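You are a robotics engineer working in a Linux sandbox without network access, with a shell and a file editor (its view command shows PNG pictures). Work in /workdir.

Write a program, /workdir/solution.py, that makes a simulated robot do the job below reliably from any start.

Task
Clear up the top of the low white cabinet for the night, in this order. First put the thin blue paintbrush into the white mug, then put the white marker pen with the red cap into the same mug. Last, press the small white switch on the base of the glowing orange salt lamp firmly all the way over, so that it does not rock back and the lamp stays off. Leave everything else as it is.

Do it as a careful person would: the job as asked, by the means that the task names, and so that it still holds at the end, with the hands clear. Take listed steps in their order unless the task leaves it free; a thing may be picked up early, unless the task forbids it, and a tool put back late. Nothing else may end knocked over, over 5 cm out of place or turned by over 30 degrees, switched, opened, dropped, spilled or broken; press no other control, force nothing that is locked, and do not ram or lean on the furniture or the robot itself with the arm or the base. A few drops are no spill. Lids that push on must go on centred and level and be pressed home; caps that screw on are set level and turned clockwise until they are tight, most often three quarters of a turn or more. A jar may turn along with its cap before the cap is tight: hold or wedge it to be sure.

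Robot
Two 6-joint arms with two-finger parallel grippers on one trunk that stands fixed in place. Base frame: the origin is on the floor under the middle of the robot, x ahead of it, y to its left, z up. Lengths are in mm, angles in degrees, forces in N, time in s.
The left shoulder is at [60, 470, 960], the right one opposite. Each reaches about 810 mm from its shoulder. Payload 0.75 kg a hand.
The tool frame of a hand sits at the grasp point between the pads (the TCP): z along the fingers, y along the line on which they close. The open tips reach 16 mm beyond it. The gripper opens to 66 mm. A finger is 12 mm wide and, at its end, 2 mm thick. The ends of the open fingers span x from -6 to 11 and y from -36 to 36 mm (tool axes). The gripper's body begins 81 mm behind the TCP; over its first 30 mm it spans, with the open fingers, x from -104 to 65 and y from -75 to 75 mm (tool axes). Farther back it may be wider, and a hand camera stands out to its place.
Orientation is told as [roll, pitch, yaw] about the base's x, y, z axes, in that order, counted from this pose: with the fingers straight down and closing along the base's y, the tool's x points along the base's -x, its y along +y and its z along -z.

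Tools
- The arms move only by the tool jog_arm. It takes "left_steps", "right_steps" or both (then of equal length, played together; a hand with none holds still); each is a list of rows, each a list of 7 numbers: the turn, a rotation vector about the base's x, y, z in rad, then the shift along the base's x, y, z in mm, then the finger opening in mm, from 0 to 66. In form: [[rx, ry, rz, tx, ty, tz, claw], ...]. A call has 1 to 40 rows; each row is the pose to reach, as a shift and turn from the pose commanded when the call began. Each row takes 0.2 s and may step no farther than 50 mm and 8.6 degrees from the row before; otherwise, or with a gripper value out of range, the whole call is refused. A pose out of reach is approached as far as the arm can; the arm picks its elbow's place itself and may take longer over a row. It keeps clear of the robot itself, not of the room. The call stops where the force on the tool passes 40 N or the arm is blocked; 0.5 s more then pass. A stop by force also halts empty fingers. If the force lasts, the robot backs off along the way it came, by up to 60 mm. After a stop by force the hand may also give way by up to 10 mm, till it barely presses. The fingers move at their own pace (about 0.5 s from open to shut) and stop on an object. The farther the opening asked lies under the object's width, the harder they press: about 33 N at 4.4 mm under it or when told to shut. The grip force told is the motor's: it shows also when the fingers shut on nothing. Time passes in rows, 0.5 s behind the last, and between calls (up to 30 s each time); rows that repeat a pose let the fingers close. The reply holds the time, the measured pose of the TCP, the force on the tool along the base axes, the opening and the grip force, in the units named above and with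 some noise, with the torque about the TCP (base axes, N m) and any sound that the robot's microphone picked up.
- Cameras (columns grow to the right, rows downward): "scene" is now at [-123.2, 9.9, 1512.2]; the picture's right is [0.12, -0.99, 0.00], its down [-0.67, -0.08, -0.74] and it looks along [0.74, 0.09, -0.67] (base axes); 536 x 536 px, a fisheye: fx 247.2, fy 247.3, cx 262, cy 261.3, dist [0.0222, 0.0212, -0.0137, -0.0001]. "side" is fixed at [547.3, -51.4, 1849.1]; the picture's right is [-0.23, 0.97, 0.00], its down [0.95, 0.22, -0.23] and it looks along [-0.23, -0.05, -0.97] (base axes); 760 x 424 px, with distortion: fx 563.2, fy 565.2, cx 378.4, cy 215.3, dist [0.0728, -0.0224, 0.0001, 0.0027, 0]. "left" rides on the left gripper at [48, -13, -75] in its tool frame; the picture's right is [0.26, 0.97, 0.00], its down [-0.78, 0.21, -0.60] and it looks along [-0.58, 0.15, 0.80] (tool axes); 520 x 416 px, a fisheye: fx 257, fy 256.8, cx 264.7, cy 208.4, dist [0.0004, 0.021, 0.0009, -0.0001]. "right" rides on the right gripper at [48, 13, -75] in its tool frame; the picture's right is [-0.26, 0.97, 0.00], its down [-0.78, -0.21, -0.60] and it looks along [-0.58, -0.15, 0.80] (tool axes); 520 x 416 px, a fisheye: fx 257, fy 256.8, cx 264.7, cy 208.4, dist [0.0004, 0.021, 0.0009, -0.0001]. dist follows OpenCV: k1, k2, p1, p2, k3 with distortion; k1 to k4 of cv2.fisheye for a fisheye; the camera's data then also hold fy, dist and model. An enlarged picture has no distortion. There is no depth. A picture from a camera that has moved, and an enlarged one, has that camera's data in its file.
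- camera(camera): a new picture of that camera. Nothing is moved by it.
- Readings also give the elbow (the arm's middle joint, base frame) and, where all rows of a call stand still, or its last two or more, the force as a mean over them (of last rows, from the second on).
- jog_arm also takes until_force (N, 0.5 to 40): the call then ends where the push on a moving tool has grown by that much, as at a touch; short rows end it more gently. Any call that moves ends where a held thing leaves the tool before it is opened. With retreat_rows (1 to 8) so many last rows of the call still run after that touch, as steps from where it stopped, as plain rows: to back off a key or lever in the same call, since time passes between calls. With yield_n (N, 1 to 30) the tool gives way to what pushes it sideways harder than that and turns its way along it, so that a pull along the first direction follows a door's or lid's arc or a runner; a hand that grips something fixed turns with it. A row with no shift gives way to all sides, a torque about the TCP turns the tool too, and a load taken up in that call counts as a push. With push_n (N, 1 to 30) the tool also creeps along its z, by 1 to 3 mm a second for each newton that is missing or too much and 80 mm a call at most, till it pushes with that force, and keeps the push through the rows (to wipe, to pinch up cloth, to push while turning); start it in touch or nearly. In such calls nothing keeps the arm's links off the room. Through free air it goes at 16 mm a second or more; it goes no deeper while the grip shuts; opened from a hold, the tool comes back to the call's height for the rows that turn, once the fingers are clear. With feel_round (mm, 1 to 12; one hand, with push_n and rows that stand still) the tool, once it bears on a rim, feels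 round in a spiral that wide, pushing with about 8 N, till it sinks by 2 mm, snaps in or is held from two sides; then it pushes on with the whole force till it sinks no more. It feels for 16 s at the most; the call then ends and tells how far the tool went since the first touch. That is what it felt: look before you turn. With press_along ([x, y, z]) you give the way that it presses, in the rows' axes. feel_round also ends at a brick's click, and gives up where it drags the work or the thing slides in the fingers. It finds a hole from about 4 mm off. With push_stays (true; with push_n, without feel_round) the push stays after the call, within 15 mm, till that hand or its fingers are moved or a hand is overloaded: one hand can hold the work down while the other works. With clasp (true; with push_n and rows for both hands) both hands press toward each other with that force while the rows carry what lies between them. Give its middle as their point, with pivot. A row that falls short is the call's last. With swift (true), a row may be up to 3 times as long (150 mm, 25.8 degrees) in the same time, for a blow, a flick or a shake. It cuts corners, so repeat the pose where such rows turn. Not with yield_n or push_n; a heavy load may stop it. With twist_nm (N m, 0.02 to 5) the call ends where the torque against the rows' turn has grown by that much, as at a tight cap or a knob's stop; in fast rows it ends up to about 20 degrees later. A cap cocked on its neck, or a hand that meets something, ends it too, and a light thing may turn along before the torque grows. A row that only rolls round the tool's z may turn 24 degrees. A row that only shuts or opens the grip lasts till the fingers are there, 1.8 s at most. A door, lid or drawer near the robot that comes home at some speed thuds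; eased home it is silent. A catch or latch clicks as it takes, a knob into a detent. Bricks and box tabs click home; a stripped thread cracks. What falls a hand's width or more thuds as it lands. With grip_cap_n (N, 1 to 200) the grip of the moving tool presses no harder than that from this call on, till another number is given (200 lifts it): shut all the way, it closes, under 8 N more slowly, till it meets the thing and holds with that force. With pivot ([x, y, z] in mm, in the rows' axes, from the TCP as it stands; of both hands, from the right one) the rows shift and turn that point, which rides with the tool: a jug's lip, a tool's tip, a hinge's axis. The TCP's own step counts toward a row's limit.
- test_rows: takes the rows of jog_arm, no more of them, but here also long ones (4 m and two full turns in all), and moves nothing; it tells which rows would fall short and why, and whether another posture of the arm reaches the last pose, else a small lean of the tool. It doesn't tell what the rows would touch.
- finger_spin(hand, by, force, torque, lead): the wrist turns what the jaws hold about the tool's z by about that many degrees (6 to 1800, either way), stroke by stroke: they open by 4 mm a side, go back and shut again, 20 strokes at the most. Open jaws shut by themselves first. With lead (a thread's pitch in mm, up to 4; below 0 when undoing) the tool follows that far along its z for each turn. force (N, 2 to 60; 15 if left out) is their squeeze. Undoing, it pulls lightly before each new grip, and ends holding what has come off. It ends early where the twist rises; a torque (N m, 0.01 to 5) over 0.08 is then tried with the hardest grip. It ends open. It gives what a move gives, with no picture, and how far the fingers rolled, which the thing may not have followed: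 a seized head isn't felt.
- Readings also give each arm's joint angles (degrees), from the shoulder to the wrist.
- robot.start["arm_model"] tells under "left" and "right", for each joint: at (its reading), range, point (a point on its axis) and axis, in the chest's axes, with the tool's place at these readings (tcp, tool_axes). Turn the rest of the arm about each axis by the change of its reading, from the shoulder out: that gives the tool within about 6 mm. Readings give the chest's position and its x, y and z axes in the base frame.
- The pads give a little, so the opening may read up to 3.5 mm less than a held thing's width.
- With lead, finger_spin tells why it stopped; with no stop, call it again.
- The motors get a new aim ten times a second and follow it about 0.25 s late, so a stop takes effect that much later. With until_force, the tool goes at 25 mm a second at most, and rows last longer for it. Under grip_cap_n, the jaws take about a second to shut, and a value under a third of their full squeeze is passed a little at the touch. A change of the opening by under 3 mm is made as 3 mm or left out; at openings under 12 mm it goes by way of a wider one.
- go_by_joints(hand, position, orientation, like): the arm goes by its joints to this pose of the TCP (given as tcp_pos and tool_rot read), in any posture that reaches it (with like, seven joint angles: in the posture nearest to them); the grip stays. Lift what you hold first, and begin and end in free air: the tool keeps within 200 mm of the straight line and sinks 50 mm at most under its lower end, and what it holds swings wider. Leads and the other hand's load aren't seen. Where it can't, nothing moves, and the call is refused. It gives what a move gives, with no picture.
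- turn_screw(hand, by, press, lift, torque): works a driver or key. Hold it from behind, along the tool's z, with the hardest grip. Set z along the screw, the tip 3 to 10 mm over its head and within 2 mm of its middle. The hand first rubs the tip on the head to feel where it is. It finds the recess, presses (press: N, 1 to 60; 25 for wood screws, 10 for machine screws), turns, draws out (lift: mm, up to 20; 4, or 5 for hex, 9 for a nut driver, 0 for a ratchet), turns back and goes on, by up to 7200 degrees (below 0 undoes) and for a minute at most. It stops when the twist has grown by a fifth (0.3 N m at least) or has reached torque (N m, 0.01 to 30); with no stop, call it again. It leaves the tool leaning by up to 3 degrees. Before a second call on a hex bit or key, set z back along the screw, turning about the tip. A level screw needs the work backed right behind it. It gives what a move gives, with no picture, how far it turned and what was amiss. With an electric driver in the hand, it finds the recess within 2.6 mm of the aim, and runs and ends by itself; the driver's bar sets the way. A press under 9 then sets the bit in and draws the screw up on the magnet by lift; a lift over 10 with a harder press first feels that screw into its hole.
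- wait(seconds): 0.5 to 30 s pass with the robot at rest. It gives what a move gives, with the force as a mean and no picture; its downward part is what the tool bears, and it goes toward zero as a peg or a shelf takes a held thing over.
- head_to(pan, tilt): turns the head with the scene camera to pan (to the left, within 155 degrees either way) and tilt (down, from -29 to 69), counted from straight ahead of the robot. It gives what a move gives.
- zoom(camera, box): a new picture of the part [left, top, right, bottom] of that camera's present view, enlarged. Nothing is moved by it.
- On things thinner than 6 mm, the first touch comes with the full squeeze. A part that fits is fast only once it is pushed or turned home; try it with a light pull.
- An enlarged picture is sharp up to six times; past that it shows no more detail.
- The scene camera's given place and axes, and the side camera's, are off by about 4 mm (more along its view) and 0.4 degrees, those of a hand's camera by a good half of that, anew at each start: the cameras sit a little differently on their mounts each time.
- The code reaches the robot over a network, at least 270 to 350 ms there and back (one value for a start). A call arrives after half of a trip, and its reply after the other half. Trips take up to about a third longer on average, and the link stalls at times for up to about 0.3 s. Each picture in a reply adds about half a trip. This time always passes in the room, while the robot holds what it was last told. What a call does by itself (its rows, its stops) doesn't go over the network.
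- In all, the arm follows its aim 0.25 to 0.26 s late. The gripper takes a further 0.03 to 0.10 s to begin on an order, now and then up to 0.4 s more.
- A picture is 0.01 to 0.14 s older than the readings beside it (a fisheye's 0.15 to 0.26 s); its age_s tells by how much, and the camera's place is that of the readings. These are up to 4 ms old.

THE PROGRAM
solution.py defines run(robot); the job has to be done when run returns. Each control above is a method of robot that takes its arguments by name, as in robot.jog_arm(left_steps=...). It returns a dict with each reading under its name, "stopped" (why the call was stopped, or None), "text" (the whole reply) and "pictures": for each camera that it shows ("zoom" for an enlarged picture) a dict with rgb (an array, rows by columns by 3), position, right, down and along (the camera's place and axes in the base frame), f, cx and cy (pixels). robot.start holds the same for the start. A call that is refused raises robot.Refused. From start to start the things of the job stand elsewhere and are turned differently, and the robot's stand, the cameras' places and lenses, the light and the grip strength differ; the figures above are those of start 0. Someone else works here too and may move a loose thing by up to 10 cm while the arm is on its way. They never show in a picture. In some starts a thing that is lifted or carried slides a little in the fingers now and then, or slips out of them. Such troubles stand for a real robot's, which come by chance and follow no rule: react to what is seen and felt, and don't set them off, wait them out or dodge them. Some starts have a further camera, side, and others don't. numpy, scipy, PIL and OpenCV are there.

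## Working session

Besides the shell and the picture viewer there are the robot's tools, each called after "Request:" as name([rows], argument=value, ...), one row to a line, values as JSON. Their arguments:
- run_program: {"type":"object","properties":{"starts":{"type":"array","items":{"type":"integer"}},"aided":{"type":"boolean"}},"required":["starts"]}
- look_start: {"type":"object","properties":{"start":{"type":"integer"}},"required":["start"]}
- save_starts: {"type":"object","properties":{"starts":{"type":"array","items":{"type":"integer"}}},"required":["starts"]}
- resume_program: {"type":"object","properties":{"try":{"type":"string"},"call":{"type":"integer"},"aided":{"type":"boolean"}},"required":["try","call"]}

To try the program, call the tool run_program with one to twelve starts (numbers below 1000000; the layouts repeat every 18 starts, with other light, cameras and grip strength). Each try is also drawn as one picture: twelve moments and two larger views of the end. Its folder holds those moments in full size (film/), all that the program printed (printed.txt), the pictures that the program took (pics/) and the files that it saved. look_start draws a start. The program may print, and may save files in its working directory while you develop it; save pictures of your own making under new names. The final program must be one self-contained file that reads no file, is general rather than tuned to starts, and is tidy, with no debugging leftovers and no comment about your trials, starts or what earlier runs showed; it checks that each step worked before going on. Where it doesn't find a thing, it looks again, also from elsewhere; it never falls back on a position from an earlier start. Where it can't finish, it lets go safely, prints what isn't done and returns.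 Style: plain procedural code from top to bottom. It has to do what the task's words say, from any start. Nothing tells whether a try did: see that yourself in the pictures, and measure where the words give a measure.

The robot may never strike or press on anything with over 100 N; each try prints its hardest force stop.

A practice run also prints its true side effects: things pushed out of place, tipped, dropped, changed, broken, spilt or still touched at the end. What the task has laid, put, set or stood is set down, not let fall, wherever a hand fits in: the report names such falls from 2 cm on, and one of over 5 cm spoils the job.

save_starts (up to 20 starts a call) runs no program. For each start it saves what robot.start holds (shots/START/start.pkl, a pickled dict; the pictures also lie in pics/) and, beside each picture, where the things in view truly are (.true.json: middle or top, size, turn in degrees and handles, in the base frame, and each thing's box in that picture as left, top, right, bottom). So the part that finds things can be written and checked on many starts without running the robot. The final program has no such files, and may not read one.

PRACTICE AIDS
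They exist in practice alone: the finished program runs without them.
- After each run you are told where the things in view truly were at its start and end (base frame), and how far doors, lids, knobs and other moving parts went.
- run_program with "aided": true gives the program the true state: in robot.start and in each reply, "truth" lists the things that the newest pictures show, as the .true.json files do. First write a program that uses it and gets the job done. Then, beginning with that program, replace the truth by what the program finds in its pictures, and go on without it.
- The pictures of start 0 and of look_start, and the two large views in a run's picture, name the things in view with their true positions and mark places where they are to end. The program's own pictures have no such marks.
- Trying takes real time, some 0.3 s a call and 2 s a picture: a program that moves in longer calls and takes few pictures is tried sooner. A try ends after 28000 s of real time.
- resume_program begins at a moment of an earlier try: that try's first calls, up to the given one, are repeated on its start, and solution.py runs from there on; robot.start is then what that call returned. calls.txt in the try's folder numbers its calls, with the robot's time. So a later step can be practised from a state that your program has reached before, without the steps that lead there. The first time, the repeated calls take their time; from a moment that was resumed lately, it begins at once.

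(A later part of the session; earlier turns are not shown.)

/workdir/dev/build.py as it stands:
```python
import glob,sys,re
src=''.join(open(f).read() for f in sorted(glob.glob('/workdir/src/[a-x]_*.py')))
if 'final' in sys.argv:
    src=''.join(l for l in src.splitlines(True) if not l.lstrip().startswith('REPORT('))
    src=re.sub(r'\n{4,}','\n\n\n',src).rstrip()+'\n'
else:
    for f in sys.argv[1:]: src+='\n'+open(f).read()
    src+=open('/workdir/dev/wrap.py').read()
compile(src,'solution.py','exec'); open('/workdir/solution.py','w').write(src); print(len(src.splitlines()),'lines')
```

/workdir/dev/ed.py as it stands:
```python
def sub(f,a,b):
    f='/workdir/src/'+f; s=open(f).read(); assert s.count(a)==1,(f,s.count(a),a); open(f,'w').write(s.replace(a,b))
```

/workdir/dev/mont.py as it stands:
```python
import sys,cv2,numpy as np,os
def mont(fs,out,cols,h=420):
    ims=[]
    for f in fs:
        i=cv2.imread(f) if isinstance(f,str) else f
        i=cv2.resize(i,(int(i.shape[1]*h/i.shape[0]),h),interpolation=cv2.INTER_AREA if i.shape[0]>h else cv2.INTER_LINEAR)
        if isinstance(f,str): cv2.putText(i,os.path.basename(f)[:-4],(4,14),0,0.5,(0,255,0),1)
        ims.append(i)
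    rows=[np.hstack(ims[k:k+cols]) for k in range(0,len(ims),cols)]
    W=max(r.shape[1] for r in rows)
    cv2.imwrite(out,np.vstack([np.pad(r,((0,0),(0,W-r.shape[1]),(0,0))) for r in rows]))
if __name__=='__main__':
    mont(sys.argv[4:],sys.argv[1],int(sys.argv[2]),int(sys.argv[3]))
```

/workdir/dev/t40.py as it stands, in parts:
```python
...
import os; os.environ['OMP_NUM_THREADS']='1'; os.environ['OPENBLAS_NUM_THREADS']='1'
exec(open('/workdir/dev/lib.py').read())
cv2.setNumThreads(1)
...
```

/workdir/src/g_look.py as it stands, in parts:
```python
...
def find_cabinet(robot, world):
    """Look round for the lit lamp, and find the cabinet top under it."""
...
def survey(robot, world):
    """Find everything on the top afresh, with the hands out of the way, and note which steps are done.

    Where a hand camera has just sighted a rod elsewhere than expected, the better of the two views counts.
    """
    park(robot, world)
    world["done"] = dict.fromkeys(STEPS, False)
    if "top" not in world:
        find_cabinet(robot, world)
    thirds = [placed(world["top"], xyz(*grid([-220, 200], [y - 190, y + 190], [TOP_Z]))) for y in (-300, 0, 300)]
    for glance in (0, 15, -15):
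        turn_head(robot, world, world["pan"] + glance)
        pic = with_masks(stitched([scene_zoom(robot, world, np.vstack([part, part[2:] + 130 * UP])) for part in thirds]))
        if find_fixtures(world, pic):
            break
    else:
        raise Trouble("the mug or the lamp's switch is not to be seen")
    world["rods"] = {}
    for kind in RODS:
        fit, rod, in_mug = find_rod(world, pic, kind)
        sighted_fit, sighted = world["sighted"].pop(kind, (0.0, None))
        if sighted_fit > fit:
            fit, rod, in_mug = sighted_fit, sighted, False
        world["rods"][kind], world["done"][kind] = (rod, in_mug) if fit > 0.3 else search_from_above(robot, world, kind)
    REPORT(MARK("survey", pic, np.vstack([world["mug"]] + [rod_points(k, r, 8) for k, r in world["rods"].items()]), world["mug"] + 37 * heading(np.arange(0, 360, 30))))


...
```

```bash
cd /workdir && python3 - <<'EOF'
import sys; sys.path.insert(0,'/workdir/dev')
from ed import sub
sub('g_look.py','''    if "top" not in world:
        find_cabinet(robot, world)
    thirds''','''    if "mug" not in world:
        find_cabinet(robot, world)
    thirds''')
EOF
cat src/d_arm.py src/e_plan.py src/f_move.py
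```

```text
# ---------------------------------------------------------------- the arms' geometry

def shoulder(hand):
    return xyz(60, -470 * SIDE[hand], 960)


def reach(hand, place):
    return np.linalg.norm(place[..., :3] - shoulder(hand), axis=-1)


def nearest_hand(place):
    return min(SIDE, key=lambda hand: reach(hand, place))


def forward(hand, joints):
    """The TCP, the tool's axes and the elbow at these joint angles."""
    swing, lean, bend, twist, pitch, roll = np.moveaxis(joints, -1, 0)
    base = turn_z(SIDE[hand] * swing)
    elbow = shoulder(hand) + UPPER_ARM * (base @ turn_y(lean + ELBOW_BEND))[..., 2]
    forearm = base @ turn_y(lean + bend)
    axes = forearm @ turn_z(SIDE[hand] * twist) @ turn_y(pitch) @ turn_z(SIDE[hand] * roll)
    return elbow + FOREARM * forearm[..., 2] + HAND * axes[..., 2], axes, elbow


def inverse(hand, place, axes):
    """The joint angles for a tool pose.  Out of reach, the elbow's angle lies beyond its limit."""
    x, y, z = np.moveaxis(place - HAND * axes[..., 2] - shoulder(hand), -1, 0)
    span = np.sqrt(x * x + y * y + z * z)
    lean = np.degrees(np.arctan2(np.hypot(x, y), z)
                      - np.arccos(np.clip((UPPER_ARM ** 2 + span ** 2 - FOREARM ** 2) / (2 * UPPER_ARM * span), -1, 1)))
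    bend = np.degrees(np.arccos(np.clip((span ** 2 - UPPER_ARM ** 2 - FOREARM ** 2) / (2 * UPPER_ARM * FOREARM), -1, 1)))
    swing = np.degrees(np.arctan2(y, x))
    wrist = np.swapaxes(turn_z(swing) @ turn_y(lean + bend), -1, -2) @ axes
    twist, pitch, roll = np.degrees([np.arctan2(wrist[..., 1, 2], wrist[..., 0, 2]),
                                     np.arccos(np.clip(wrist[..., 2, 2], -1, 1)),
                                     np.arctan2(wrist[..., 2, 1], -wrist[..., 2, 0])])
    bend = bend + ELBOW_BEND - np.maximum(span - UPPER_ARM - FOREARM, 0) / 2
    return np.stack([SIDE[hand] * swing, lean - ELBOW_BEND, bend, SIDE[hand] * twist, pitch, SIDE[hand] * roll], -1)


def hand_balls(hand, opening):
    """Balls (x, y, z, radius) in the tool frame that cover the hand.  The first six are the finger ends."""
    finger = [(0, 1, 11, 5), (1, 3, -3, 9), (0, 6, -22, 15), (-13, 9, -46, 15), (13, 9, -46, 15), (0, 10, -68, 22)]
    fingers = [(x, side * (opening / 2 + y), z, radius) for x, y, z, radius in finger for side in (-1, 1)]
    rail = [(-4, y, -92, 25) for y in (-58, -20, 20, 58)]
    cameras = [(-83, 0, -112, 30), (-45, 0, -120, 22), (58, 16 * SIDE[hand], -85, 14)]
    return np.array(fingers + rail + cameras + [(0, 0, z, 40) for z in (-130, -165, -200)])


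def rod_points(kind, rods, count):
    return rods[..., None, :3] + np.linspace(-0.5, 0.5, count)[:, None] * RODS[kind]["length"] * rods[..., None, 3:]


def lower_tip(kind, rod, end):
    return rod[:3] + end * RODS[kind]["length"] / 2 * rod[3:]


def laid_level(kind, rod, station):
    """The rod laid level on the top, with its point at `station` from the middle kept in place."""
    axis = unit(rod[3:] * [1, 1, 0])
    x, y, _ = rod[:3] + station * (rod[3:] - axis)
    return np.append(xyz(x, y, TOP_Z + RODS[kind]["radius"]), axis)


def carried(hold, place, axes):
    """Where the rod is, given its pose in the tool frame (the hold) and the tool's pose."""
    return np.concatenate([place + turned(axes, hold[..., :3]), turned(axes, hold[..., 3:])], -1)


def tool_pose(hold, rod, toward):
    """The tool pose that puts the held rod there, with the fingers pointing as nearly `toward` as they can."""
    axes = frame(rod[..., 3:], toward) @ np.swapaxes(frame(hold[..., 3:], UP), -1, -2)
    return rod[..., :3] - turned(axes, hold[..., :3]), axes


def hold_of(kind, station, tilt, flip):
    """The hold on a lying rod, taken `station` from its middle with the finger tips on the top."""
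    cos, sin = np.cos(np.radians(tilt)), np.sin(np.radians(tilt))
    axis = xyz(flip * cos, 0, sin)
    between_pads = xyz(0, 0, TIP_Z + (TIP_HALF_WIDTH * abs(sin) - RODS[kind]["radius"]) / cos)
    return np.concatenate([between_pads - np.asarray(station)[..., None] * axis, axis], -1)


def lying_pose(hold, rod, bank):
    """The tool pose on a lying rod, with the hand banked about the rod by that angle."""
    return tool_pose(hold, rod, np.tan(np.radians(bank))[..., None] * np.cross(UP, rod[..., 3:]) - UP)


# ---------------------------------------------------------------- planning

def obstacles(world, apart_from=None):
    """Capsules (start, end, radius) round everything that stands or lies on the top."""
    def posts(spots, low, high, radius):
        return [(xyz(x, y, low), xyz(x, y, high), radius) for x, y in np.reshape(spots, (-1, 3))[:, :2]]
    capsules = posts(lamp_middle(world["tab"]), TOP_Z, LAMP_TOP - LAMP_BASE, LAMP_BASE)
    capsules += posts(world["tall"], TOP_Z, TALL_TOP, 25)
    capsules += posts(world["mug"] + 36 * heading(np.arange(0, 360, 30)), TOP_Z, MUG_RIM - 3, 3)
    capsules += posts(world["handle"], TOP_Z, MUG_RIM - 22, 12)
    if apart_from != "switch":
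        capsules += posts(world["tab"], TOP_Z, TAB_Z - 8, 17)
    for kind, rod in world["rods"].items():
        if kind != apart_from:
            capsules.append((*rod_points(kind, rod, 2), RODS[kind]["radius"]))
    return [np.array(column) for column in zip(*capsules)]


def room_round(world, things, points):
    """How far each point is from the things, the walls and the robot's base plate."""
    starts, ends, radii = things
    local = (points - world["top"] * [1, 1, 0]) @ turn_z(world["top"][2])
    return np.minimum.reduce([(segment_distances(points, starts, ends) - radii).min(-1),
                              SILL_X - local[..., 0], local[..., 1] - SIDE_WALL_Y,
                              (abs(points - PLATE_MIDDLE) - PLATE_HALF).max(-1)])


def risk(margin):
    """A cost that is 1 where a margin is used up and fades as it grows to the error expected (margin 1)."""
    return np.exp(-3 * np.maximum(margin, 0)) - 3 * np.minimum(margin, 0)


def limit_risk(joints):
    """The risk from the joints' limits, and from a stretched arm, whose friction reads as a large force."""
    return risk(np.minimum(joints - JOINT_LOW, JOINT_HIGH - joints).min(-1) / 14) + 0.15 * ramp(joints[..., 2], 60, 20) ** 2


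def joints_risk(world, things, hand, joints, opening, load=None, watched=None):
    """The risk of a posture: joint limits, what the hand and its load (kind, hold) come near, a blocked view."""
    place, axes, elbow = forward(hand, joints)
    balls = hand_balls(hand, opening)
    wrist = place - HAND * axes[..., 2]
    points = np.concatenate([place[..., None, :] + balls[:, :3] @ np.swapaxes(axes, -1, -2),
                             wrist[..., None, :] + np.array([[0.2], [0.5]]) * (elbow - wrist)[..., None, :]], -2)
    radii = np.append(balls[:, 3], [35, 35])
    error = 8 + 0.08 * np.minimum(np.linalg.norm(points - place[..., None, :], axis=-1), 200)
    total = (limit_risk(joints) + risk(((room_round(world, things, points) - radii) / error).min(-1) * 0.7)
             + risk(((points[..., 2] - TOP_Z - radii) / error)[..., 6:].min(-1)))
    if watched is not None:
        sight = segment_distances(points, np.broadcast_to(world["wide"]["position"], watched.shape), watched).min(-1)
        total = total + risk((sight - radii).min(-1) / 30)
    if load is not None:
        kind, hold = load
        points = rod_points(kind, carried(hold, place, axes), 9)
        total = total + risk((room_round(world, things, points).min(-1) - RODS[kind]["radius"]) / 15)
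    return total


def line_risk(world, things, hand, places, axes, opening, load=None, watched=None):
    """The worst risk on the way through these places, which the tool passes without turning."""
    joints = inverse(hand, np.array(places), axes)
    flipping = np.maximum(abs(np.diff(joints, axis=0)).max((0, -1)) - 50, 0) / 30
    return joints_risk(world, things, hand, joints, opening, load, watched).max(0) + flipping


def lying_risk(world, things, hand, kind, hold, rod, bank):
    place, axes = lying_pose(hold, rod, bank)
    return line_risk(world, things, hand, [place, place + HOVER * UP], axes, RODS[kind]["opening"])


def mug_poses(world, kind, hold, end, way):
    """The tool's places over the mug and down in it, and its axes.

    A way holds the fingers' heading, the rod's lean along and across that, and its offset from the mug's axis.
    """
    facing, lean, side_lean, x, y = np.moveaxis(way, -1, 0)
    slope = turned(turn_z(facing), np.tan(np.radians(xyz(lean, side_lean, 0))))
    above = world["mug"] + xyz(x, y, MUG_GAP)
    foot = world["mug"] + xyz(x, y, MUG_FLOOR - MUG_RIM) - slope * (MUG_RIM - MUG_FLOOR) / 2
    rising = unit(slope + UP)
    rod = np.concatenate([foot + rising * RODS[kind]["length"] / 2, -end * rising], -1)
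    place, axes = tool_pose(hold, rod, heading(facing))
    return place + above - foot, place, axes


def mug_risk(world, things, hand, kind, hold, end, way):
    """The risk of a way into the mug.  A top-heavy rod should lean over the top, not over its edge."""
    over, inside, axes = mug_poses(world, kind, hold, end, way)
    places = [over + LIFT * UP, over, 0.65 * over + 0.35 * inside, 0.3 * over + 0.7 * inside, inside]
    sight = unit(world["mug"][:2] - world["wide"]["position"][:2])
    stray = np.maximum(*(np.linalg.norm(way[..., 3:] + depth * sight, axis=-1) for depth in (-DEPTH_DOUBT, DEPTH_DOUBT)))
    watched = world["mug"] + xyz(0, 0, [MUG_GAP, 70])
    overhang = ramp(edge_room(world["top"], world["mug"] + 150 * heading(way[..., 0])), 50, -50)
    return (line_risk(world, things, hand, places, axes, 2 * RODS[kind]["radius"], (kind, hold))
            + line_risk(world, things, hand, [inside, inside + retreat(axes)], axes, RODS[kind]["opening"]) / 2
            + joints_risk(world, things, hand, inverse(hand, over, axes), 10, watched=watched) / 2
            + 0.1 * (((way[..., 1] - RODS[kind]["lean"]) / 12) ** 2 + (way[..., 2] / 15) ** 2)
            + risk((MUG_INNER - RODS[kind]["radius"] - stray) / 6) + 0.6 * RODS[kind]["top-heavy"] * overhang)


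def retreat(axes):
    return 25 * UP - 50 * axes[..., 2]


def grip_risk(tilt, bank):
    """A slanted hand holds a lying rod less surely."""
    return 0.1 * ((tilt / 32) ** 4 + (bank / 8) ** 2)


def way_guesses(world, hand, kind, count):
    x, y, _ = world["mug"] - shoulder(hand)
    return cloud([np.degrees(np.arctan2(y, x)), RODS[kind]["lean"], 0, 0, 0], [70, 6, 4, 8, 8], count)


def top_station(kind, end):
    return -end * (RODS[kind]["length"] / 2 - RODS[kind]["grip_from_top"])


def plan_direct(world, kind, hand, end, flip):
    """The best way for one hand to pick the rod up and stand it in the mug on the given end."""
    things = obstacles(world, kind)

    def score(p):
        tilt, bank = np.clip(p[:, 0], -60, 60), p[:, 1]
        hold = hold_of(kind, top_station(kind, end), tilt, flip)
        return -(grip_risk(tilt, bank) + lying_risk(world, things, hand, kind, hold, world["rods"][kind], bank)
                 + mug_risk(world, things, hand, kind, hold, end, p[:, 2:]))
    guesses = np.hstack([cloud([20 * end, 0], [18, 5], 400), way_guesses(world, hand, kind, 400)])
    p, value = maximise(score, guesses, [3, 1, 6, 2, 2, 2, 2], 15)
    return {"hand": hand, "hold": hold_of(kind, top_station(kind, end), p[0], flip), "bank": p[1], "end": end,
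            "risk": 0.03 * (end > 0) - value}


def lying_at(kind, spots):
    return np.concatenate([xyz(spots[..., 0], spots[..., 1], TOP_Z + RODS[kind]["radius"]), heading(spots[..., 2])], -1)


def spot_risk(world, things, kind, rod):
    """How unsafe a place is for a rod to lie: near an edge, a thing or anything else that hides the wood."""
    points = rod_points(kind, rod, 9)
    strip = points[..., None, :] + np.array([[-18], [0], [18]]) * np.cross(UP, rod[..., None, None, 3:])
    strip = strip.reshape(*rod.shape[:-1], -1, 3)
    vacated = segment_distances(strip, *rod_points(kind, world["rods"][kind], 2)[:, None])[..., 0] < 25
    covered = np.where(vacated, 0, 1 - seen(world["view"], world["view"]["wood"], strip))
    return (risk(edge_room(world["top"], points).min(-1) / 60) + risk(room_round(world, things, points).min(-1) / 50)
            + 3 * covered.mean(-1))


def plan_relay(world, kind, hand, flip, taker, end, taker_flip):
    """The best way for one hand to lay the rod where the taker can pick it up for the mug."""
    things = obstacles(world, kind)
    half = RODS[kind]["length"] / 2

    def score(p):
        station, tilt, bank, lay_bank, taker_tilt, taker_bank = np.clip(p[:, :6], -60, 60).T
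        laid = lying_at(kind, p[:, 6:9])
        hold, taker_hold = hold_of(kind, station, tilt, flip), hold_of(kind, top_station(kind, end), taker_tilt, taker_flip)
        return -(grip_risk(tilt, bank) + grip_risk(0, lay_bank) / 2 + grip_risk(taker_tilt, taker_bank)
                 + 0.2 * (station / half) ** 2
                 + lying_risk(world, things, hand, kind, hold, world["rods"][kind], bank)
                 + lying_risk(world, things, hand, kind, hold, laid, lay_bank) + spot_risk(world, things, kind, laid)
                 + lying_risk(world, things, taker, kind, taker_hold, laid, taker_bank)
                 + mug_risk(world, things, taker, kind, taker_hold, end, p[:, 9:]))
    cells = top_cells(world["top"], 20)
    spots = xyz(*cells[RNG.integers(len(cells), size=6000), :2].T, RNG.uniform(0, 360, 6000))
    laid = lying_at(kind, spots)
    remoteness = np.maximum(reach(hand, laid), reach(taker, laid))
    spots = spots[np.argsort(spot_risk(world, things, kind, laid) + np.maximum(remoteness - 600, 0) / 100)[:300]]
    guesses = np.hstack([cloud([0, 0, 0, 0, 20 * end, 0], [15, 20, 3, 3, 12, 3], 900), np.tile(spots, (3, 1)),
                         way_guesses(world, taker, kind, 900)])
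    p, value = maximise(score, guesses, [6, 5, 2, 2, 5, 2, 10, 15, 8, 10, 2, 2, 2, 2], 35)
    return {"hand": hand, "hold": hold_of(kind, p[0], p[1], flip), "bank": p[2],
            "laid": lying_at(kind, p[6:9]), "lay bank": p[3], "risk": RELAY_RISK - value}


def plan_rest(world, kind, hand, hold, home):
    """A free place near its old one for the held rod, and the hand's bank there."""
    things = obstacles(world, kind)
    old = np.array([*home[:2], np.degrees(np.arctan2(home[4], home[3])), 0])

    def score(p):
        laid = lying_at(kind, p)
        return -(lying_risk(world, things, hand, kind, hold, laid, p[:, 3]) + spot_risk(world, things, kind, laid)
                 + (((p - old) / [120, 120, 60, 25]) ** 2).sum(-1))
    p, _ = maximise(score, cloud(old, [50, 50, 20, 3], 600), [8, 8, 4, 2], 12)
    return lying_at(kind, p), p[3]


def plan_pick(world, kind):
    """The least risky plan for a lying rod: straight to the mug, or by way of a better place on the top."""
    taker, ends = nearest_hand(world["mug"]), RODS[kind]["lower_ends"]
    plans = [plan_direct(world, kind, taker, end, flip) for end in ends for flip in (-1, 1)]
    if min(plan["risk"] for plan in plans) > 2 * RELAY_RISK:
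        plans += [plan_relay(world, kind, hand, flip, taker, ends[0], taker_flip)
                  for hand in SIDE if reach(hand, world["rods"][kind]) < 760 for flip in (-1, 1) for taker_flip in (-1, 1)]
    REPORT("plans", kind, np.array([plan["risk"] for plan in plans]))
    return min(plans, key=lambda plan: plan["risk"])


def plan_lift(world, hand, load):
    """The shift that takes the hand and its load up from the top, well clear of the things."""
    place, axes = pose_of(world, hand)
    bearing, aside, height = grid(np.arange(0, 360, 30), [0, 15, 30, 60], [LIFT, 3 * LIFT])
    shifts = xyz(0, 0, height) + aside[:, None] * heading(bearing)
    joints = inverse(hand, place + np.linspace(0.1, 1, 8)[:, None, None] * shifts, axes)
    risks = joints_risk(world, obstacles(world, load[0]), hand, joints, 2 * RODS[load[0]]["radius"], load)
    return shifts[np.argmin(risks.max(0) + risks[-1] + aside / 300 + height / 1000)]


def plan_way(world, kind, hand, hold, end):
    """The best way into the mug for a rod that is in the hand."""
    things = obstacles(world, kind)
    now = joints_of(world, hand)

    def score(ways):
        over, _, axes = mug_poses(world, kind, hold, end, ways)
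        return -mug_risk(world, things, hand, kind, hold, end, ways) - abs(inverse(hand, over, axes) - now).sum(-1) / 4000
    way, value = maximise(score, way_guesses(world, hand, kind, 1000), [6, 2, 2, 2, 2])
    REPORT("way", way, round(-value, 2))
    if -value > MOST_RISK:
        raise Trouble(f"there is no safe way to bring the {kind} into the mug")
    return way


def switch_pose(world, pitch, swing):
    """The tool pose with the open fingers astride the knob: the far one on the tab, the one that pushes a little higher."""
    tab = world["tab"]
    bank = Rotation.from_rotvec(world["side"] * np.radians(5) * heading(tab[2])).as_matrix()
    axes = bank @ turn_z(tab[2] + 180 + swing) @ turn_y(-pitch) @ FINGERS_DOWN
    corner = placed(tab, xyz(5, [world["knob"]], TAB_Z + 1))[0]
    return corner - axes @ [TIP_HALF_WIDTH, 0, TIP_Z], axes


def switch_way(world):
    return -world["side"] * heading(world["tab"][2] + 90)


def plan_switch(world):
    """The hand, and the pitch and swing of its fingers, that are best for the switch."""
    things = obstacles(world, "switch")
    pitch, swing = grid(np.arange(36.0, 55, 3), np.arange(-21.0, 22, 3))
    place, axes = switch_pose(world, pitch, swing)
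    approach = [place + HOVER * unit(UP - axes[..., 2]), place - 25 * axes[..., 2]]
    choices = []
    for hand in SIDE:
        risks = (line_risk(world, things, hand, approach, axes, SWITCH_OPENING)
                 + limit_risk(inverse(hand, np.array([place, place + SWITCH_OPENING * switch_way(world)]), axes)).max(0)
                 + ((pitch - 45) / 25) ** 2 + (swing / 25) ** 2)
        choices.append((risks.min(), hand, pitch[risks.argmin()], swing[risks.argmin()]))
    REPORT("switch plan", [(round(c[0], 2), c[1], int(c[2]), int(c[3])) for c in choices])
    return min(choices)[1:]


def plan_path(world, hand, goal, load):
    """A path of joint angles round the things.  A load is kept low and over the top."""
    *capsules, radii = obstacles(world, load and load[0])
    things, start = (*capsules, radii + TRAVEL_ROOM), joints_of(world, hand)
    share = np.linspace(0, 1, 30)[:, None]

    def paths(bends):
        return (start + share * (goal - start) + np.sin(np.pi * share) * bends[..., None, :6]
                + np.sin(2 * np.pi * share) * bends[..., None, 6:])

    def score(bends):
        joints = paths(bends)
        place, axes, _ = forward(hand, joints)
        risks = joints_risk(world, things, hand, joints, world["opening"][hand], load)
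        risks += risk((place[..., 2] - TOP_Z - TIP_Z) / 30)
        if load:
            rod = carried(load[1], place, axes)
            risks += (risk((rod_points(load[0], rod, 2)[..., 2].min(-1) - TOP_Z) / 30) + (rod[..., 2] - TOP_Z) / 1500
                      + 0.15 * ramp(edge_room(world["top"], rod[..., :3]), 140, -40))
        return -(risks + risks ** 2).mean(-1) - 2e-5 * (bends ** 2).sum(-1)
    bends, _ = maximise(score, np.vstack([np.zeros(12), cloud(np.zeros(12), np.repeat([18, 7], 6), 300)]), 2, 15)
    REPORT("path", hand, round(-_, 2), "worst", round(joints_risk(world, (*capsules, radii), hand, paths(bends), world["opening"][hand], load).max(), 2), bends)
    return paths(bends)



# ---------------------------------------------------------------- moving

def pose_of(world, hand):
    turn = Rotation.from_euler("xyz", world["reply"][hand + "_tool_rot"], degrees=True)
    return np.array(world["reply"][hand + "_tcp_pos"]), turn.as_matrix() @ FINGERS_DOWN


def joints_of(world, hand):
    return inverse(hand, *pose_of(world, hand))


def jog(robot, world, hand, rows):
    """Play the rows, and tell whether they ran through.  The joints' friction alone can set off a stop by force."""
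    world["reply"] = robot.jog_arm(**{hand + "_steps": [[*map(float, row), float(world["opening"][hand])] for row in rows]})
    stopped = world["reply"]["stopped"]
    if stopped:
        world["trail"][hand] = np.zeros(6)
        if "force" not in stopped:
            raise Trouble(f"the {hand} arm's move ended early ({stopped})")
    return not stopped


def set_fingers(robot, world, hand, opening):
    world["opening"][hand] = opening
    if not any(jog(robot, world, hand, np.zeros((3, 6))) for _ in range(3)):
        raise Trouble(f"the {hand} fingers are held up")


def follow(robot, world, hand, path, pace=1.0, stops_left=5):
    """Lead the arm through these joint angles.  Each joint trails its aim by its friction, so the aims run ahead."""
    path = np.vstack([joints_of(world, hand), path])
    places, axes, _ = forward(hand, path)
    turns = np.degrees(Rotation.from_matrix(axes[1:] @ np.swapaxes(axes[:-1], 1, 2)).magnitude())
    shifts = np.linalg.norm(np.diff(places, axis=0), axis=1)
    length = np.append(0, np.cumsum(np.maximum(shifts / 22, turns / 4.5) / pace + 1e-6))
    marks = np.linspace(0, length[-1], int(length[-1]) + 2)
    path = np.stack([np.interp(marks, length, angles) for angles in path.T], -1)
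    trails = [world["trail"][hand]]
    for step in np.diff(path, axis=0):
        trails.append(np.clip(trails[-1] + step / 0.25, -1, 1))
    world["trail"][hand] = trails[-1]
    places, axes, _ = forward(hand, path + JOINT_LAG * trails)
    for first in range(0, len(path) - 1, 40):
        rows = slice(first + 1, first + 41)
        turns = Rotation.from_matrix(axes[rows] @ axes[first].T).as_rotvec()
        if jog(robot, world, hand, np.hstack([turns, places[rows] - places[first]])):
            continue
        if not stops_left:
            raise Trouble(f"the {hand} arm keeps meeting something")
        reached = np.argmin(abs(path - joints_of(world, hand)).sum(1))
        return follow(robot, world, hand, path[reached:], min(pace, 0.5), stops_left - 1)


def shift_by(robot, world, hand, shift, pace=0.5):
    place, axes = pose_of(world, hand)
    follow(robot, world, hand, inverse(hand, np.linspace(place, place + shift, 6)[1:], axes), pace)


def move_to(robot, world, hand, place, axes, within=2.0):
    """Go straight to a pose near by, and correct until the readings agree."""
    for _ in range(4):
        here, here_axes = pose_of(world, hand)
        if np.linalg.norm(here - place) < within and Rotation.from_matrix(axes @ here_axes.T).magnitude() < np.radians(4):
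            break
        path = inverse(hand, np.linspace(here, place, 4)[1:], axes)
        overrun = np.maximum(JOINT_LOW - path, path - JOINT_HIGH).max()
        if overrun > 5 or abs(path[-1] - joints_of(world, hand)).max() > 100:
            raise Trouble(f"the {hand} arm can't reach its place")
        follow(robot, world, hand, path, 0.6)
        REPORT("  move", pose_of(world, hand)[0] - place)


def travel(robot, world, hand, place, axes, load=None):
    follow(robot, world, hand, plan_path(world, hand, inverse(hand, place, axes), load))
    REPORT("  travel", pose_of(world, hand)[0] - place)


def feel_along(robot, world, hand, way, expected, most):
    """Creep along the way (a shift for each mm) till the hand stalls, or by `most` mm.  Tells how far it got.

    The joints' friction shows as force and makes the hand stick now and then, so a touch needs both: the hand stays
    behind its aim, and the force is high.
    """
    start = pose_of(world, hand)[0]
    gone = behind = 0.0
    shift_by(robot, world, hand, 8 * way)
    while gone < most:
        gone = (pose_of(world, hand)[0] - start) @ way / (way @ way)
        step = 7 if expected - gone > 18 and not behind else 3
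        shift_by(robot, world, hand, step * way)
        gain = (pose_of(world, hand)[0] - start) @ way / (way @ way) - gone
        gone, behind = gone + gain, behind + step - gain if gain < 0.65 * step else 0.0
        push = -unit(way) @ world["reply"][hand + "_contact_force"]
        REPORT("  feel", round(expected - gone, 1), round(gain, 1), pose_of(world, hand)[0] - start - gone * way, world["reply"][hand + "_contact_force"])
        if behind > 4.5 and gain < 0.8 and push > 9 or behind > 11:
            jog(robot, world, hand, [[0, 0, 0, *(2 - behind) * way]])
            break
    return gone


def sink(robot, world, hand, goal, beyond):
    """Sink to the goal, and that much beyond it, till something bears the hand.  Tells how far over the goal it ends."""
    down = goal - pose_of(world, hand)[0]
    return -down[2] - feel_along(robot, world, hand, down / -down[2], -down[2], beyond - down[2])


def park_place(hand):
    return xyz(220, -450 * SIDE[hand], HIGH_Z)


def park(robot, world):
    """Take both hands out of the head camera's view of the top."""
    for hand in SIDE:
        if np.linalg.norm(pose_of(world, hand)[0] - park_place(hand)) < 40:
            continue
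        if "tall" in world:
            travel(robot, world, hand, park_place(hand), FINGERS_DOWN)
        else:
            parked = inverse(hand, park_place(hand), FINGERS_DOWN)
            follow(robot, world, hand, np.linspace(joints_of(world, hand), parked, 30))
```

```bash
cd /workdir && (python3 dev/t40.py 0 "[0,0.05]" 022_start69 022_start67 022_start68 016_start24 01*_start24 020_start58 032_start153 > /tmp/a.txt & python3 dev/t40.py 1 "[0,0.05]" 022_start69 022_start67 022_start68 016_start24 01*_start24 020_start58 032_start153 >/tmp/b.txt; wait); cat /tmp/a.txt /tmp/b.txt; for n in 160 167; do echo == $n; cat runs/035_start$n/printed.txt; done; cat dev/t32.py
```

```text
 24  6 c+0.00 wide 5.7/0.0 zoom 5.6/0.0 top  4.9 mug  9.2 (1.00) tab  6.2 (0.94) tall 12 | b 0.95 err  5.2 ang  1.4 | m 0.79 err  6.9 ang  0.5
 24  6 c+0.05 wide 5.7/0.0 zoom 5.6/0.0 top  4.6 mug  9.0 (1.00) tab  6.3 (0.94) tall 13 | b 0.95 err  5.2 ang  1.4 | m 0.80 err  7.0 ang  0.5
 58  4 c+0.00 wide 5.1/0.0 zoom 5.0/0.0 top  5.0 mug  6.5 (0.98) tab  8.0 (0.95) tall 13 | b 0.92 err 11.2 ang  0.5 | m 0.69 err 10.7 ang  0.6
 58  4 c+0.05 wide 5.1/0.0 zoom 5.0/0.0 top  4.9 mug  6.5 (0.98) tab  8.0 (0.95) tall 13 | b 0.92 err 11.0 ang  0.5 | m 0.69 err 10.7 ang  0.7
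 68 14 c+0.00 wide 5.4/0.0 zoom 5.3/0.0 top 14.4 mug  8.7 (0.99) tab 11.1 (0.92) tall 14 | b 0.92 err 12.5 ang  0.8 | m 0.67 err  4.6 ang  0.3
 68 14 c+0.05 wide 5.4/0.0 zoom 5.3/0.0 top 14.3 mug  8.7 (0.99) tab 11.0 (0.93) tall 14 | b 0.92 err 12.5 ang  0.8 | m 0.67 err  4.6 ang  0.4
 24  6 c+0.00 wide 5.7/0.0 zoom 5.6/0.0 top  4.9 mug  9.2 (1.00) tab  6.2 (0.94) tall 12 | b 0.95 err  5.2 ang  1.4 | m 0.79 err  6.9 ang  0.5
 24  6 c+0.05 wide 5.7/0.0 zoom 5.6/0.0 top  4.6 mug  9.0 (1.00) tab  6.3 (0.94) tall 13 | b 0.95 err  5.2 ang  1.4 | m 0.80 err  7.0 ang  0.5
 67 13 c+0.00 wide 4.9/0.0 zoom 4.7/0.0 top  5.7 mug  9.5 (0.99) tab  5.9 (0.92) tall 16 | b 0.86 err  7.0 ang  1.7 | m 0.83 err  7.0 ang  0.0
 67 13 c+0.05 wide 4.9/0.0 zoom 4.7/0.0 top  5.8 mug  9.5 (0.99) tab  5.8 (0.92) tall 16 | b 0.86 err  6.9 ang  1.7 | m 0.83 err  7.0 ang  0.0
153  9 c+0.00 wide 5.5/0.0 zoom 5.3/0.0 top  8.8 mug 18.7 (1.00) tab 13.4 (0.86) tall 14 | b 0.74 err 12.3 ang  0.1 | m 0.75 err 14.2 ang  0.5
153  9 c+0.05 wide 5.5/0.0 zoom 5.3/0.0 top  9.4 mug 18.7 (1.00) tab 13.6 (0.86) tall 14 | b 0.75 err 12.3 ang  0.1 | m 0.75 err 14.2 ang  0.5
== 160
Trying again: the brush lies otherwise than it seemed.
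Trying again: the left arm's move ended early (stopped in row 5 (left hand): the held thing left the tool; the commanded pose is now the measured one).
Done: put the paintbrush into the mug.
Done: put the marker into the mug.
Done: switch the lamp off.
== 167
Trying again: the brush lies otherwise than it seemed.
Trying again: the left arm's move ended early (stopped in row 5 (left hand): the held thing left the tool; the commanded pose is now the measured one).
Done: put the paintbrush into the mug.
Done: put the marker into the mug.
Done: switch the lamp off.
import glob,re,numpy as np
rows=[]
for d in sorted(sum([glob.glob('/workdir/runs/%s*'%p) for p in ('018','019','020','022','024','025','031','033','035','036','037','038')],[])):
    try: L=open(d+'/log.txt').read().splitlines()
    except: continue
    cur=None
    for l in L:
        if 'plan {' in l:
            h=[float(x) for x in re.search(r"'hold': array\(\[([^\]]*)\]",l)[1].split(',')]; bank=float(re.search(r"'bank': (?:np.float64\()?(-?[\d.e-]+)",l)[1])
            plan=(np.degrees(np.arcsin(h[5])),np.sign(h[3]),-np.dot(h[:3],h[3:]),bank,'laid' in l); cur=None
        m=re.search(r'\] grip (\w+) height (\S+) width (\S+)',l)
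        if m: cur=dict(run=d[14:],kind=m[1],h=float(m[2]),w=float(m[3]),tilt=plan[0],flip=plan[1],st=plan[2],bank=plan[3],relay=plan[4],slip=0,piv=0); rows.append(cur)
        if cur and 'TEXT' in l and 'left the tool' in l: cur['slip']=1
        if cur and 'held errors' in l: cur['piv']=max(cur['piv'],abs(float(l.split('[')[2].split()[0])))
for kind in ('brush','marker'):
    R=[r for r in rows if r['kind']==kind]; print(kind,len(R),'slips',sum(r['slip'] for r in R))
    for key in ('h','w','tilt','bank','st','piv'): print('  ',key,np.percentile([r[key] for r in R],[0,10,50,90,100]).round(1))
    for r in R:
        if r['slip'] or r['piv']>13: print('     ',{k:(round(float(v),1) if not isinstance(v,(str,bool)) else v) for k,v in r.items()})
M=[r for r in rows if r['kind']=='marker']
for name,f in (('cap',lambda r:r['w']>17.8),('barrel',lambda r:r['w']<=17.8)): print(name,sum(map(f,M)),sum(r['slip'] for r in M if f(r)),np.round(sorted(r['w'] for r in M if f(r)),1))
```

```bash
cd /workdir && for n in 160 167; do echo == $n; awk '{printf "%s:%s:%s ", $1,$2,substr($4,1,4)}' runs/035_start$n/calls.txt | cut -c1-1500; echo; ls runs/035_start$n/pics/*.png | sed 's/.*\///; s/.png//' | head -40 | tr '\n' ' '; echo; done; grep -h "left the tool" runs/0[123]*/printed.txt | sed 's/.*stopped in//; s/: the held.*//' | sort | uniq -c
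```

```text
== 160
1:4.9:jog_ 2:8.9:jog_ 3:10.5:head 4:10.9:came 5:12.7:head 6:13.2:came 7:13.8:zoom 8:14.4:zoom 9:14.9:zoom 10:22.9:jog_ 11:29.0:jog_ 12:29.5:came 13:31.9:jog_ 14:32.9:jog_ 15:33.4:came 16:40.7:jog_ 17:42.1:head 18:42.5:came 19:43.1:zoom 20:43.7:zoom 21:44.4:zoom 22:51.8:jog_ 23:58.9:jog_ 24:59.4:came 25:61.6:jog_ 26:62.7:jog_ 27:63.8:jog_ 28:64.9:jog_ 29:65.3:came 30:67.0:jog_ 31:68.1:jog_ 32:69.2:jog_ 33:70.3:jog_ 34:71.4:jog_ 35:72.5:jog_ 36:73.6:jog_ 37:74.7:jog_ 38:75.8:jog_ 39:76.8:jog_ 40:78.0:jog_ 41:79.6:jog_ 42:81.3:jog_ 43:84.6:jog_ 44:86.3:jog_ 45:88.6:jog_ 46:95.5:jog_ 47:96.9:head 48:97.3:came 49:97.9:zoom 50:98.5:zoom 51:99.1:zoom 52:106.4:jog_ 53:113.5:jog_ 54:113.8:came 55:116.1:jog_ 56:117.2:jog_ 57:117.7:came 58:119.4:jog_ 59:120.4:jog_ 60:121.5:jog_ 61:122.8:jog_ 62:123.8:jog_ 63:124.9:jog_ 64:126.0:jog_ 65:127.2:jog_ 66:128.3:jog_ 67:129.4:jog_ 68:131.1:jog_ 69:132.7:jog_ 70:138.3:jog_ 71:139.6:jog_ 72:140.6:jog_ 73:141.8:jog_ 74:142.8:jog_ 75:143.9:jog_ 76:145.0:jog_ 77:146.2:jog_ 78:147.4:jog_ 79:148.5:jog_ 80:150.3:jog_ 81:152.4:jog_ 82:159.7:jog_ 83:161.1:head 84:161.4:came 85:162.1:zoom 86:162.8:zoom 87:163.4:zoom 88:167.6:jog_ 89:175.0:jog_ 90:175.4:came 91:177.6:jog_ 92:178.7:jog_ 93:179.9:jog_ 94:180.9:jog_ 95:181.3:came 96:183.0:jog_ 97:184.1:jog_ 98:185.1:jog_ 99:186.2:jog_ 100:187.4:jog_ 101:188.5:jog_ 102:189.7:jog_ 103:190.8:jog_ 104:191.9:jog_ 105:193.5:jog_ 106:195.3:jog_ 107:202.6:jog_ 108:204.7:jog_ 109:205.8:jog_ 110:206.2:zoom 111:207.7:j

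000_left 000_right 000_scene 000_side 005_scene 007_scene 008_zoom 009_zoom 010_zoom 015_left 018_left 022_scene 023_zoom 024_zoom 025_zoom 030_left 036_left 060_scene 061_zoom 062_zoom 063_zoom 068_left 071_left 103_scene 104_zoom 105_zoom 106_zoom 110_right 115_right 133_zoom 158_zoom 164_scene 165_zoom 166_zoom 167_zoom 171_right 173_right 188_zoom 216_zoom 222_scene 
== 167
1:4.3:jog_ 2:8.1:jog_ 3:9.6:head 4:9.9:came 5:11.7:head 6:12.0:came 7:12.4:zoom 8:12.9:zoom 9:13.4:zoom 10:21.1:jog_ 11:27.1:jog_ 12:27.4:came 13:29.4:jog_ 14:29.7:came 15:36.6:jog_ 16:37.9:head 17:38.2:came 18:38.6:zoom 19:39.1:zoom 20:39.6:zoom 21:47.2:jog_ 22:53.4:jog_ 23:53.7:came 24:55.8:jog_ 25:56.0:came 26:57.7:jog_ 27:58.7:jog_ 28:59.7:jog_ 29:60.8:jog_ 30:61.8:jog_ 31:62.8:jog_ 32:63.8:jog_ 33:64.8:jog_ 34:65.8:jog_ 35:66.8:jog_ 36:67.9:jog_ 37:69.5:jog_ 38:71.1:jog_ 39:74.2:jog_ 40:75.8:jog_ 41:78.0:jog_ 42:84.1:jog_ 43:85.4:head 44:85.7:came 45:86.2:zoom 46:86.6:zoom 47:87.1:zoom 48:94.3:jog_ 49:101.2:jog_ 50:101.5:came 51:103.5:jog_ 52:103.8:came 53:105.4:jog_ 54:106.4:jog_ 55:107.4:jog_ 56:108.4:jog_ 57:109.5:jog_ 58:110.5:jog_ 59:111.5:jog_ 60:112.5:jog_ 61:113.5:jog_ 62:114.5:jog_ 63:116.2:jog_ 64:117.8:jog_ 65:123.1:jog_ 66:124.3:jog_ 67:125.3:jog_ 68:126.4:jog_ 69:127.4:jog_ 70:128.4:jog_ 71:129.4:jog_ 72:130.4:jog_ 73:131.5:jog_ 74:132.5:jog_ 75:134.5:jog_ 76:136.5:jog_ 77:143.8:jog_ 78:145.1:head 79:145.4:came 80:145.9:zoom 81:146.4:zoom 82:146.9:zoom 83:150.8:jog_ 84:158.5:jog_ 85:158.8:came 86:160.6:jog_ 87:161.6:jog_ 88:161.9:came 89:163.5:jog_ 90:164.5:jog_ 91:165.6:jog_ 92:166.6:jog_ 93:167.6:jog_ 94:168.6:jog_ 95:169.6:jog_ 96:170.6:jog_ 97:171.7:jog_ 98:172.7:jog_ 99:173.7:jog_ 100:175.3:jog_ 101:177.1:jog_ 102:187.4:jog_ 103:190.4:jog_ 104:192.2:jog_ 105:193.2:jog_ 106:193.5:zoom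 107:194.8:jog_ 108:195.2:zoom 109:196.6:jog_ 110:197.6:jog_ 111:198.6:

000_left 000_right 000_scene 000_side 005_scene 007_scene 008_zoom 009_zoom 010_zoom 015_left 017_left 021_scene 022_zoom 023_zoom 024_zoom 029_left 031_left 055_scene 056_zoom 057_zoom 058_zoom 063_left 065_left 097_scene 098_zoom 099_zoom 100_zoom 104_right 107_right 128_zoom 130_zoom 155_zoom 161_scene 162_zoom 163_zoom 164_zoom 168_right 170_right 187_zoom 212_zoom 
      3  row 1 (right hand)
      1  row 10 (right hand)
      1  row 12 (right hand)
      1  row 26 (right hand)
      2  row 29 (right hand)
      3  row 4 (right hand)
      2  row 5 (left hand)
      1  row 5 (right hand)
      1  row 8 (right hand)
```

```bash
cd /workdir && P=runs/035_start160/pics; Q=runs/035_start167/pics; python3 dev/mont.py /tmp/m2.png 4 300 $P/010_zoom.png $P/025_zoom.png $P/036_left.png $P/063_zoom.png $Q/010_zoom.png $Q/024_zoom.png $Q/031_left.png $Q/058_zoom.png
```

```text
(no output)
```

View /tmp/m2.png

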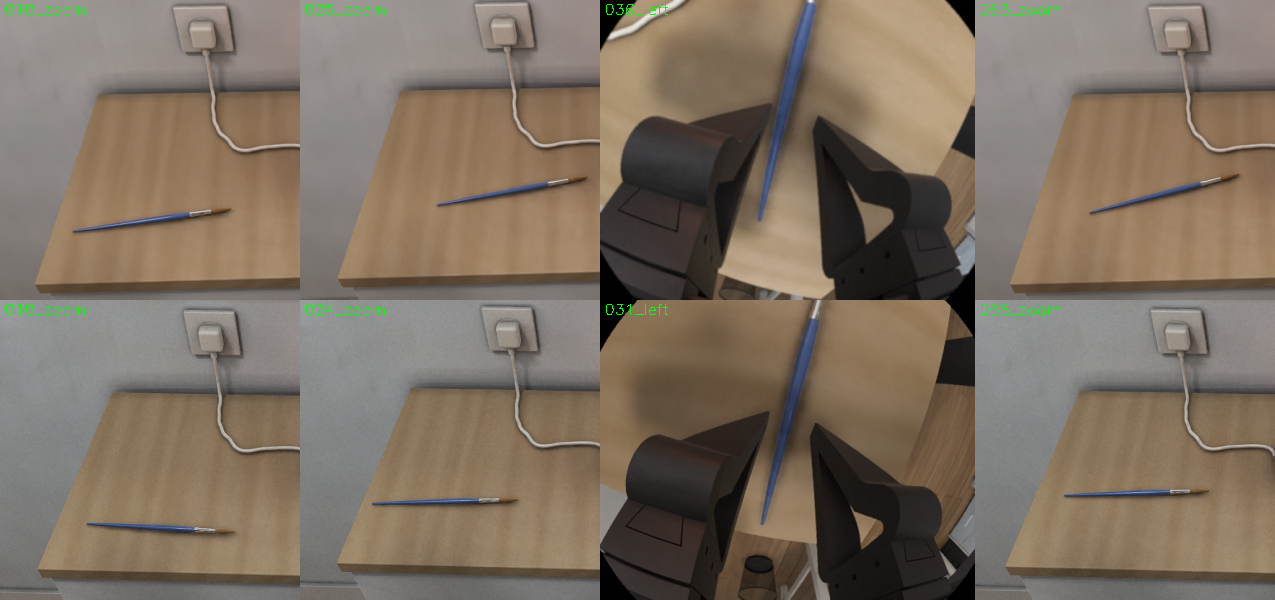

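```bash
cd /workdir && python3 dev/build.py final && python3 dev/lint.py; cp solution.py final_v4.py; rm -rf src_v4; cp -r src src_v4; diff final_v3.py final_v4.py
```

```text
1279 lines
undefined set()
'left' 'ij' 'down' 'along' 'dist' 'pale match' 'xyz' 'stopped' 'force' 'zoom' 'pan' 
longest [124, 124, 124, 124, 124, 124, 124, 123, 122, 122, 122, 121, 121, 121, 121, 121, 120, 120, 120, 120, 120, 119, 119, 118, 117, 117, 117, 117, 117, 117]
173c173
<     wood = (abs(rg - 0.15) < 0.1) & (abs(gb - 0.22) < 0.12) & (light > 4.2)
---
>     wood = (abs(rg - 0.15) < 0.2) & (abs(gb - rg / 2 - 0.145) < 0.08) & (light > 4.2) & (red < 250)
175,176c175,176
<         rg -= np.clip(np.median(rg[wood]) - 0.15, -0.06, 0.06)
<         gb -= np.clip(np.median(gb[wood]) - 0.22, -0.06, 0.06)
---
>         rg -= np.median(rg[wood]) - 0.15
>         gb -= np.median(gb[wood]) - 0.22
1036c1036
<     if "top" not in world:
---
>     if "mug" not in world:
```

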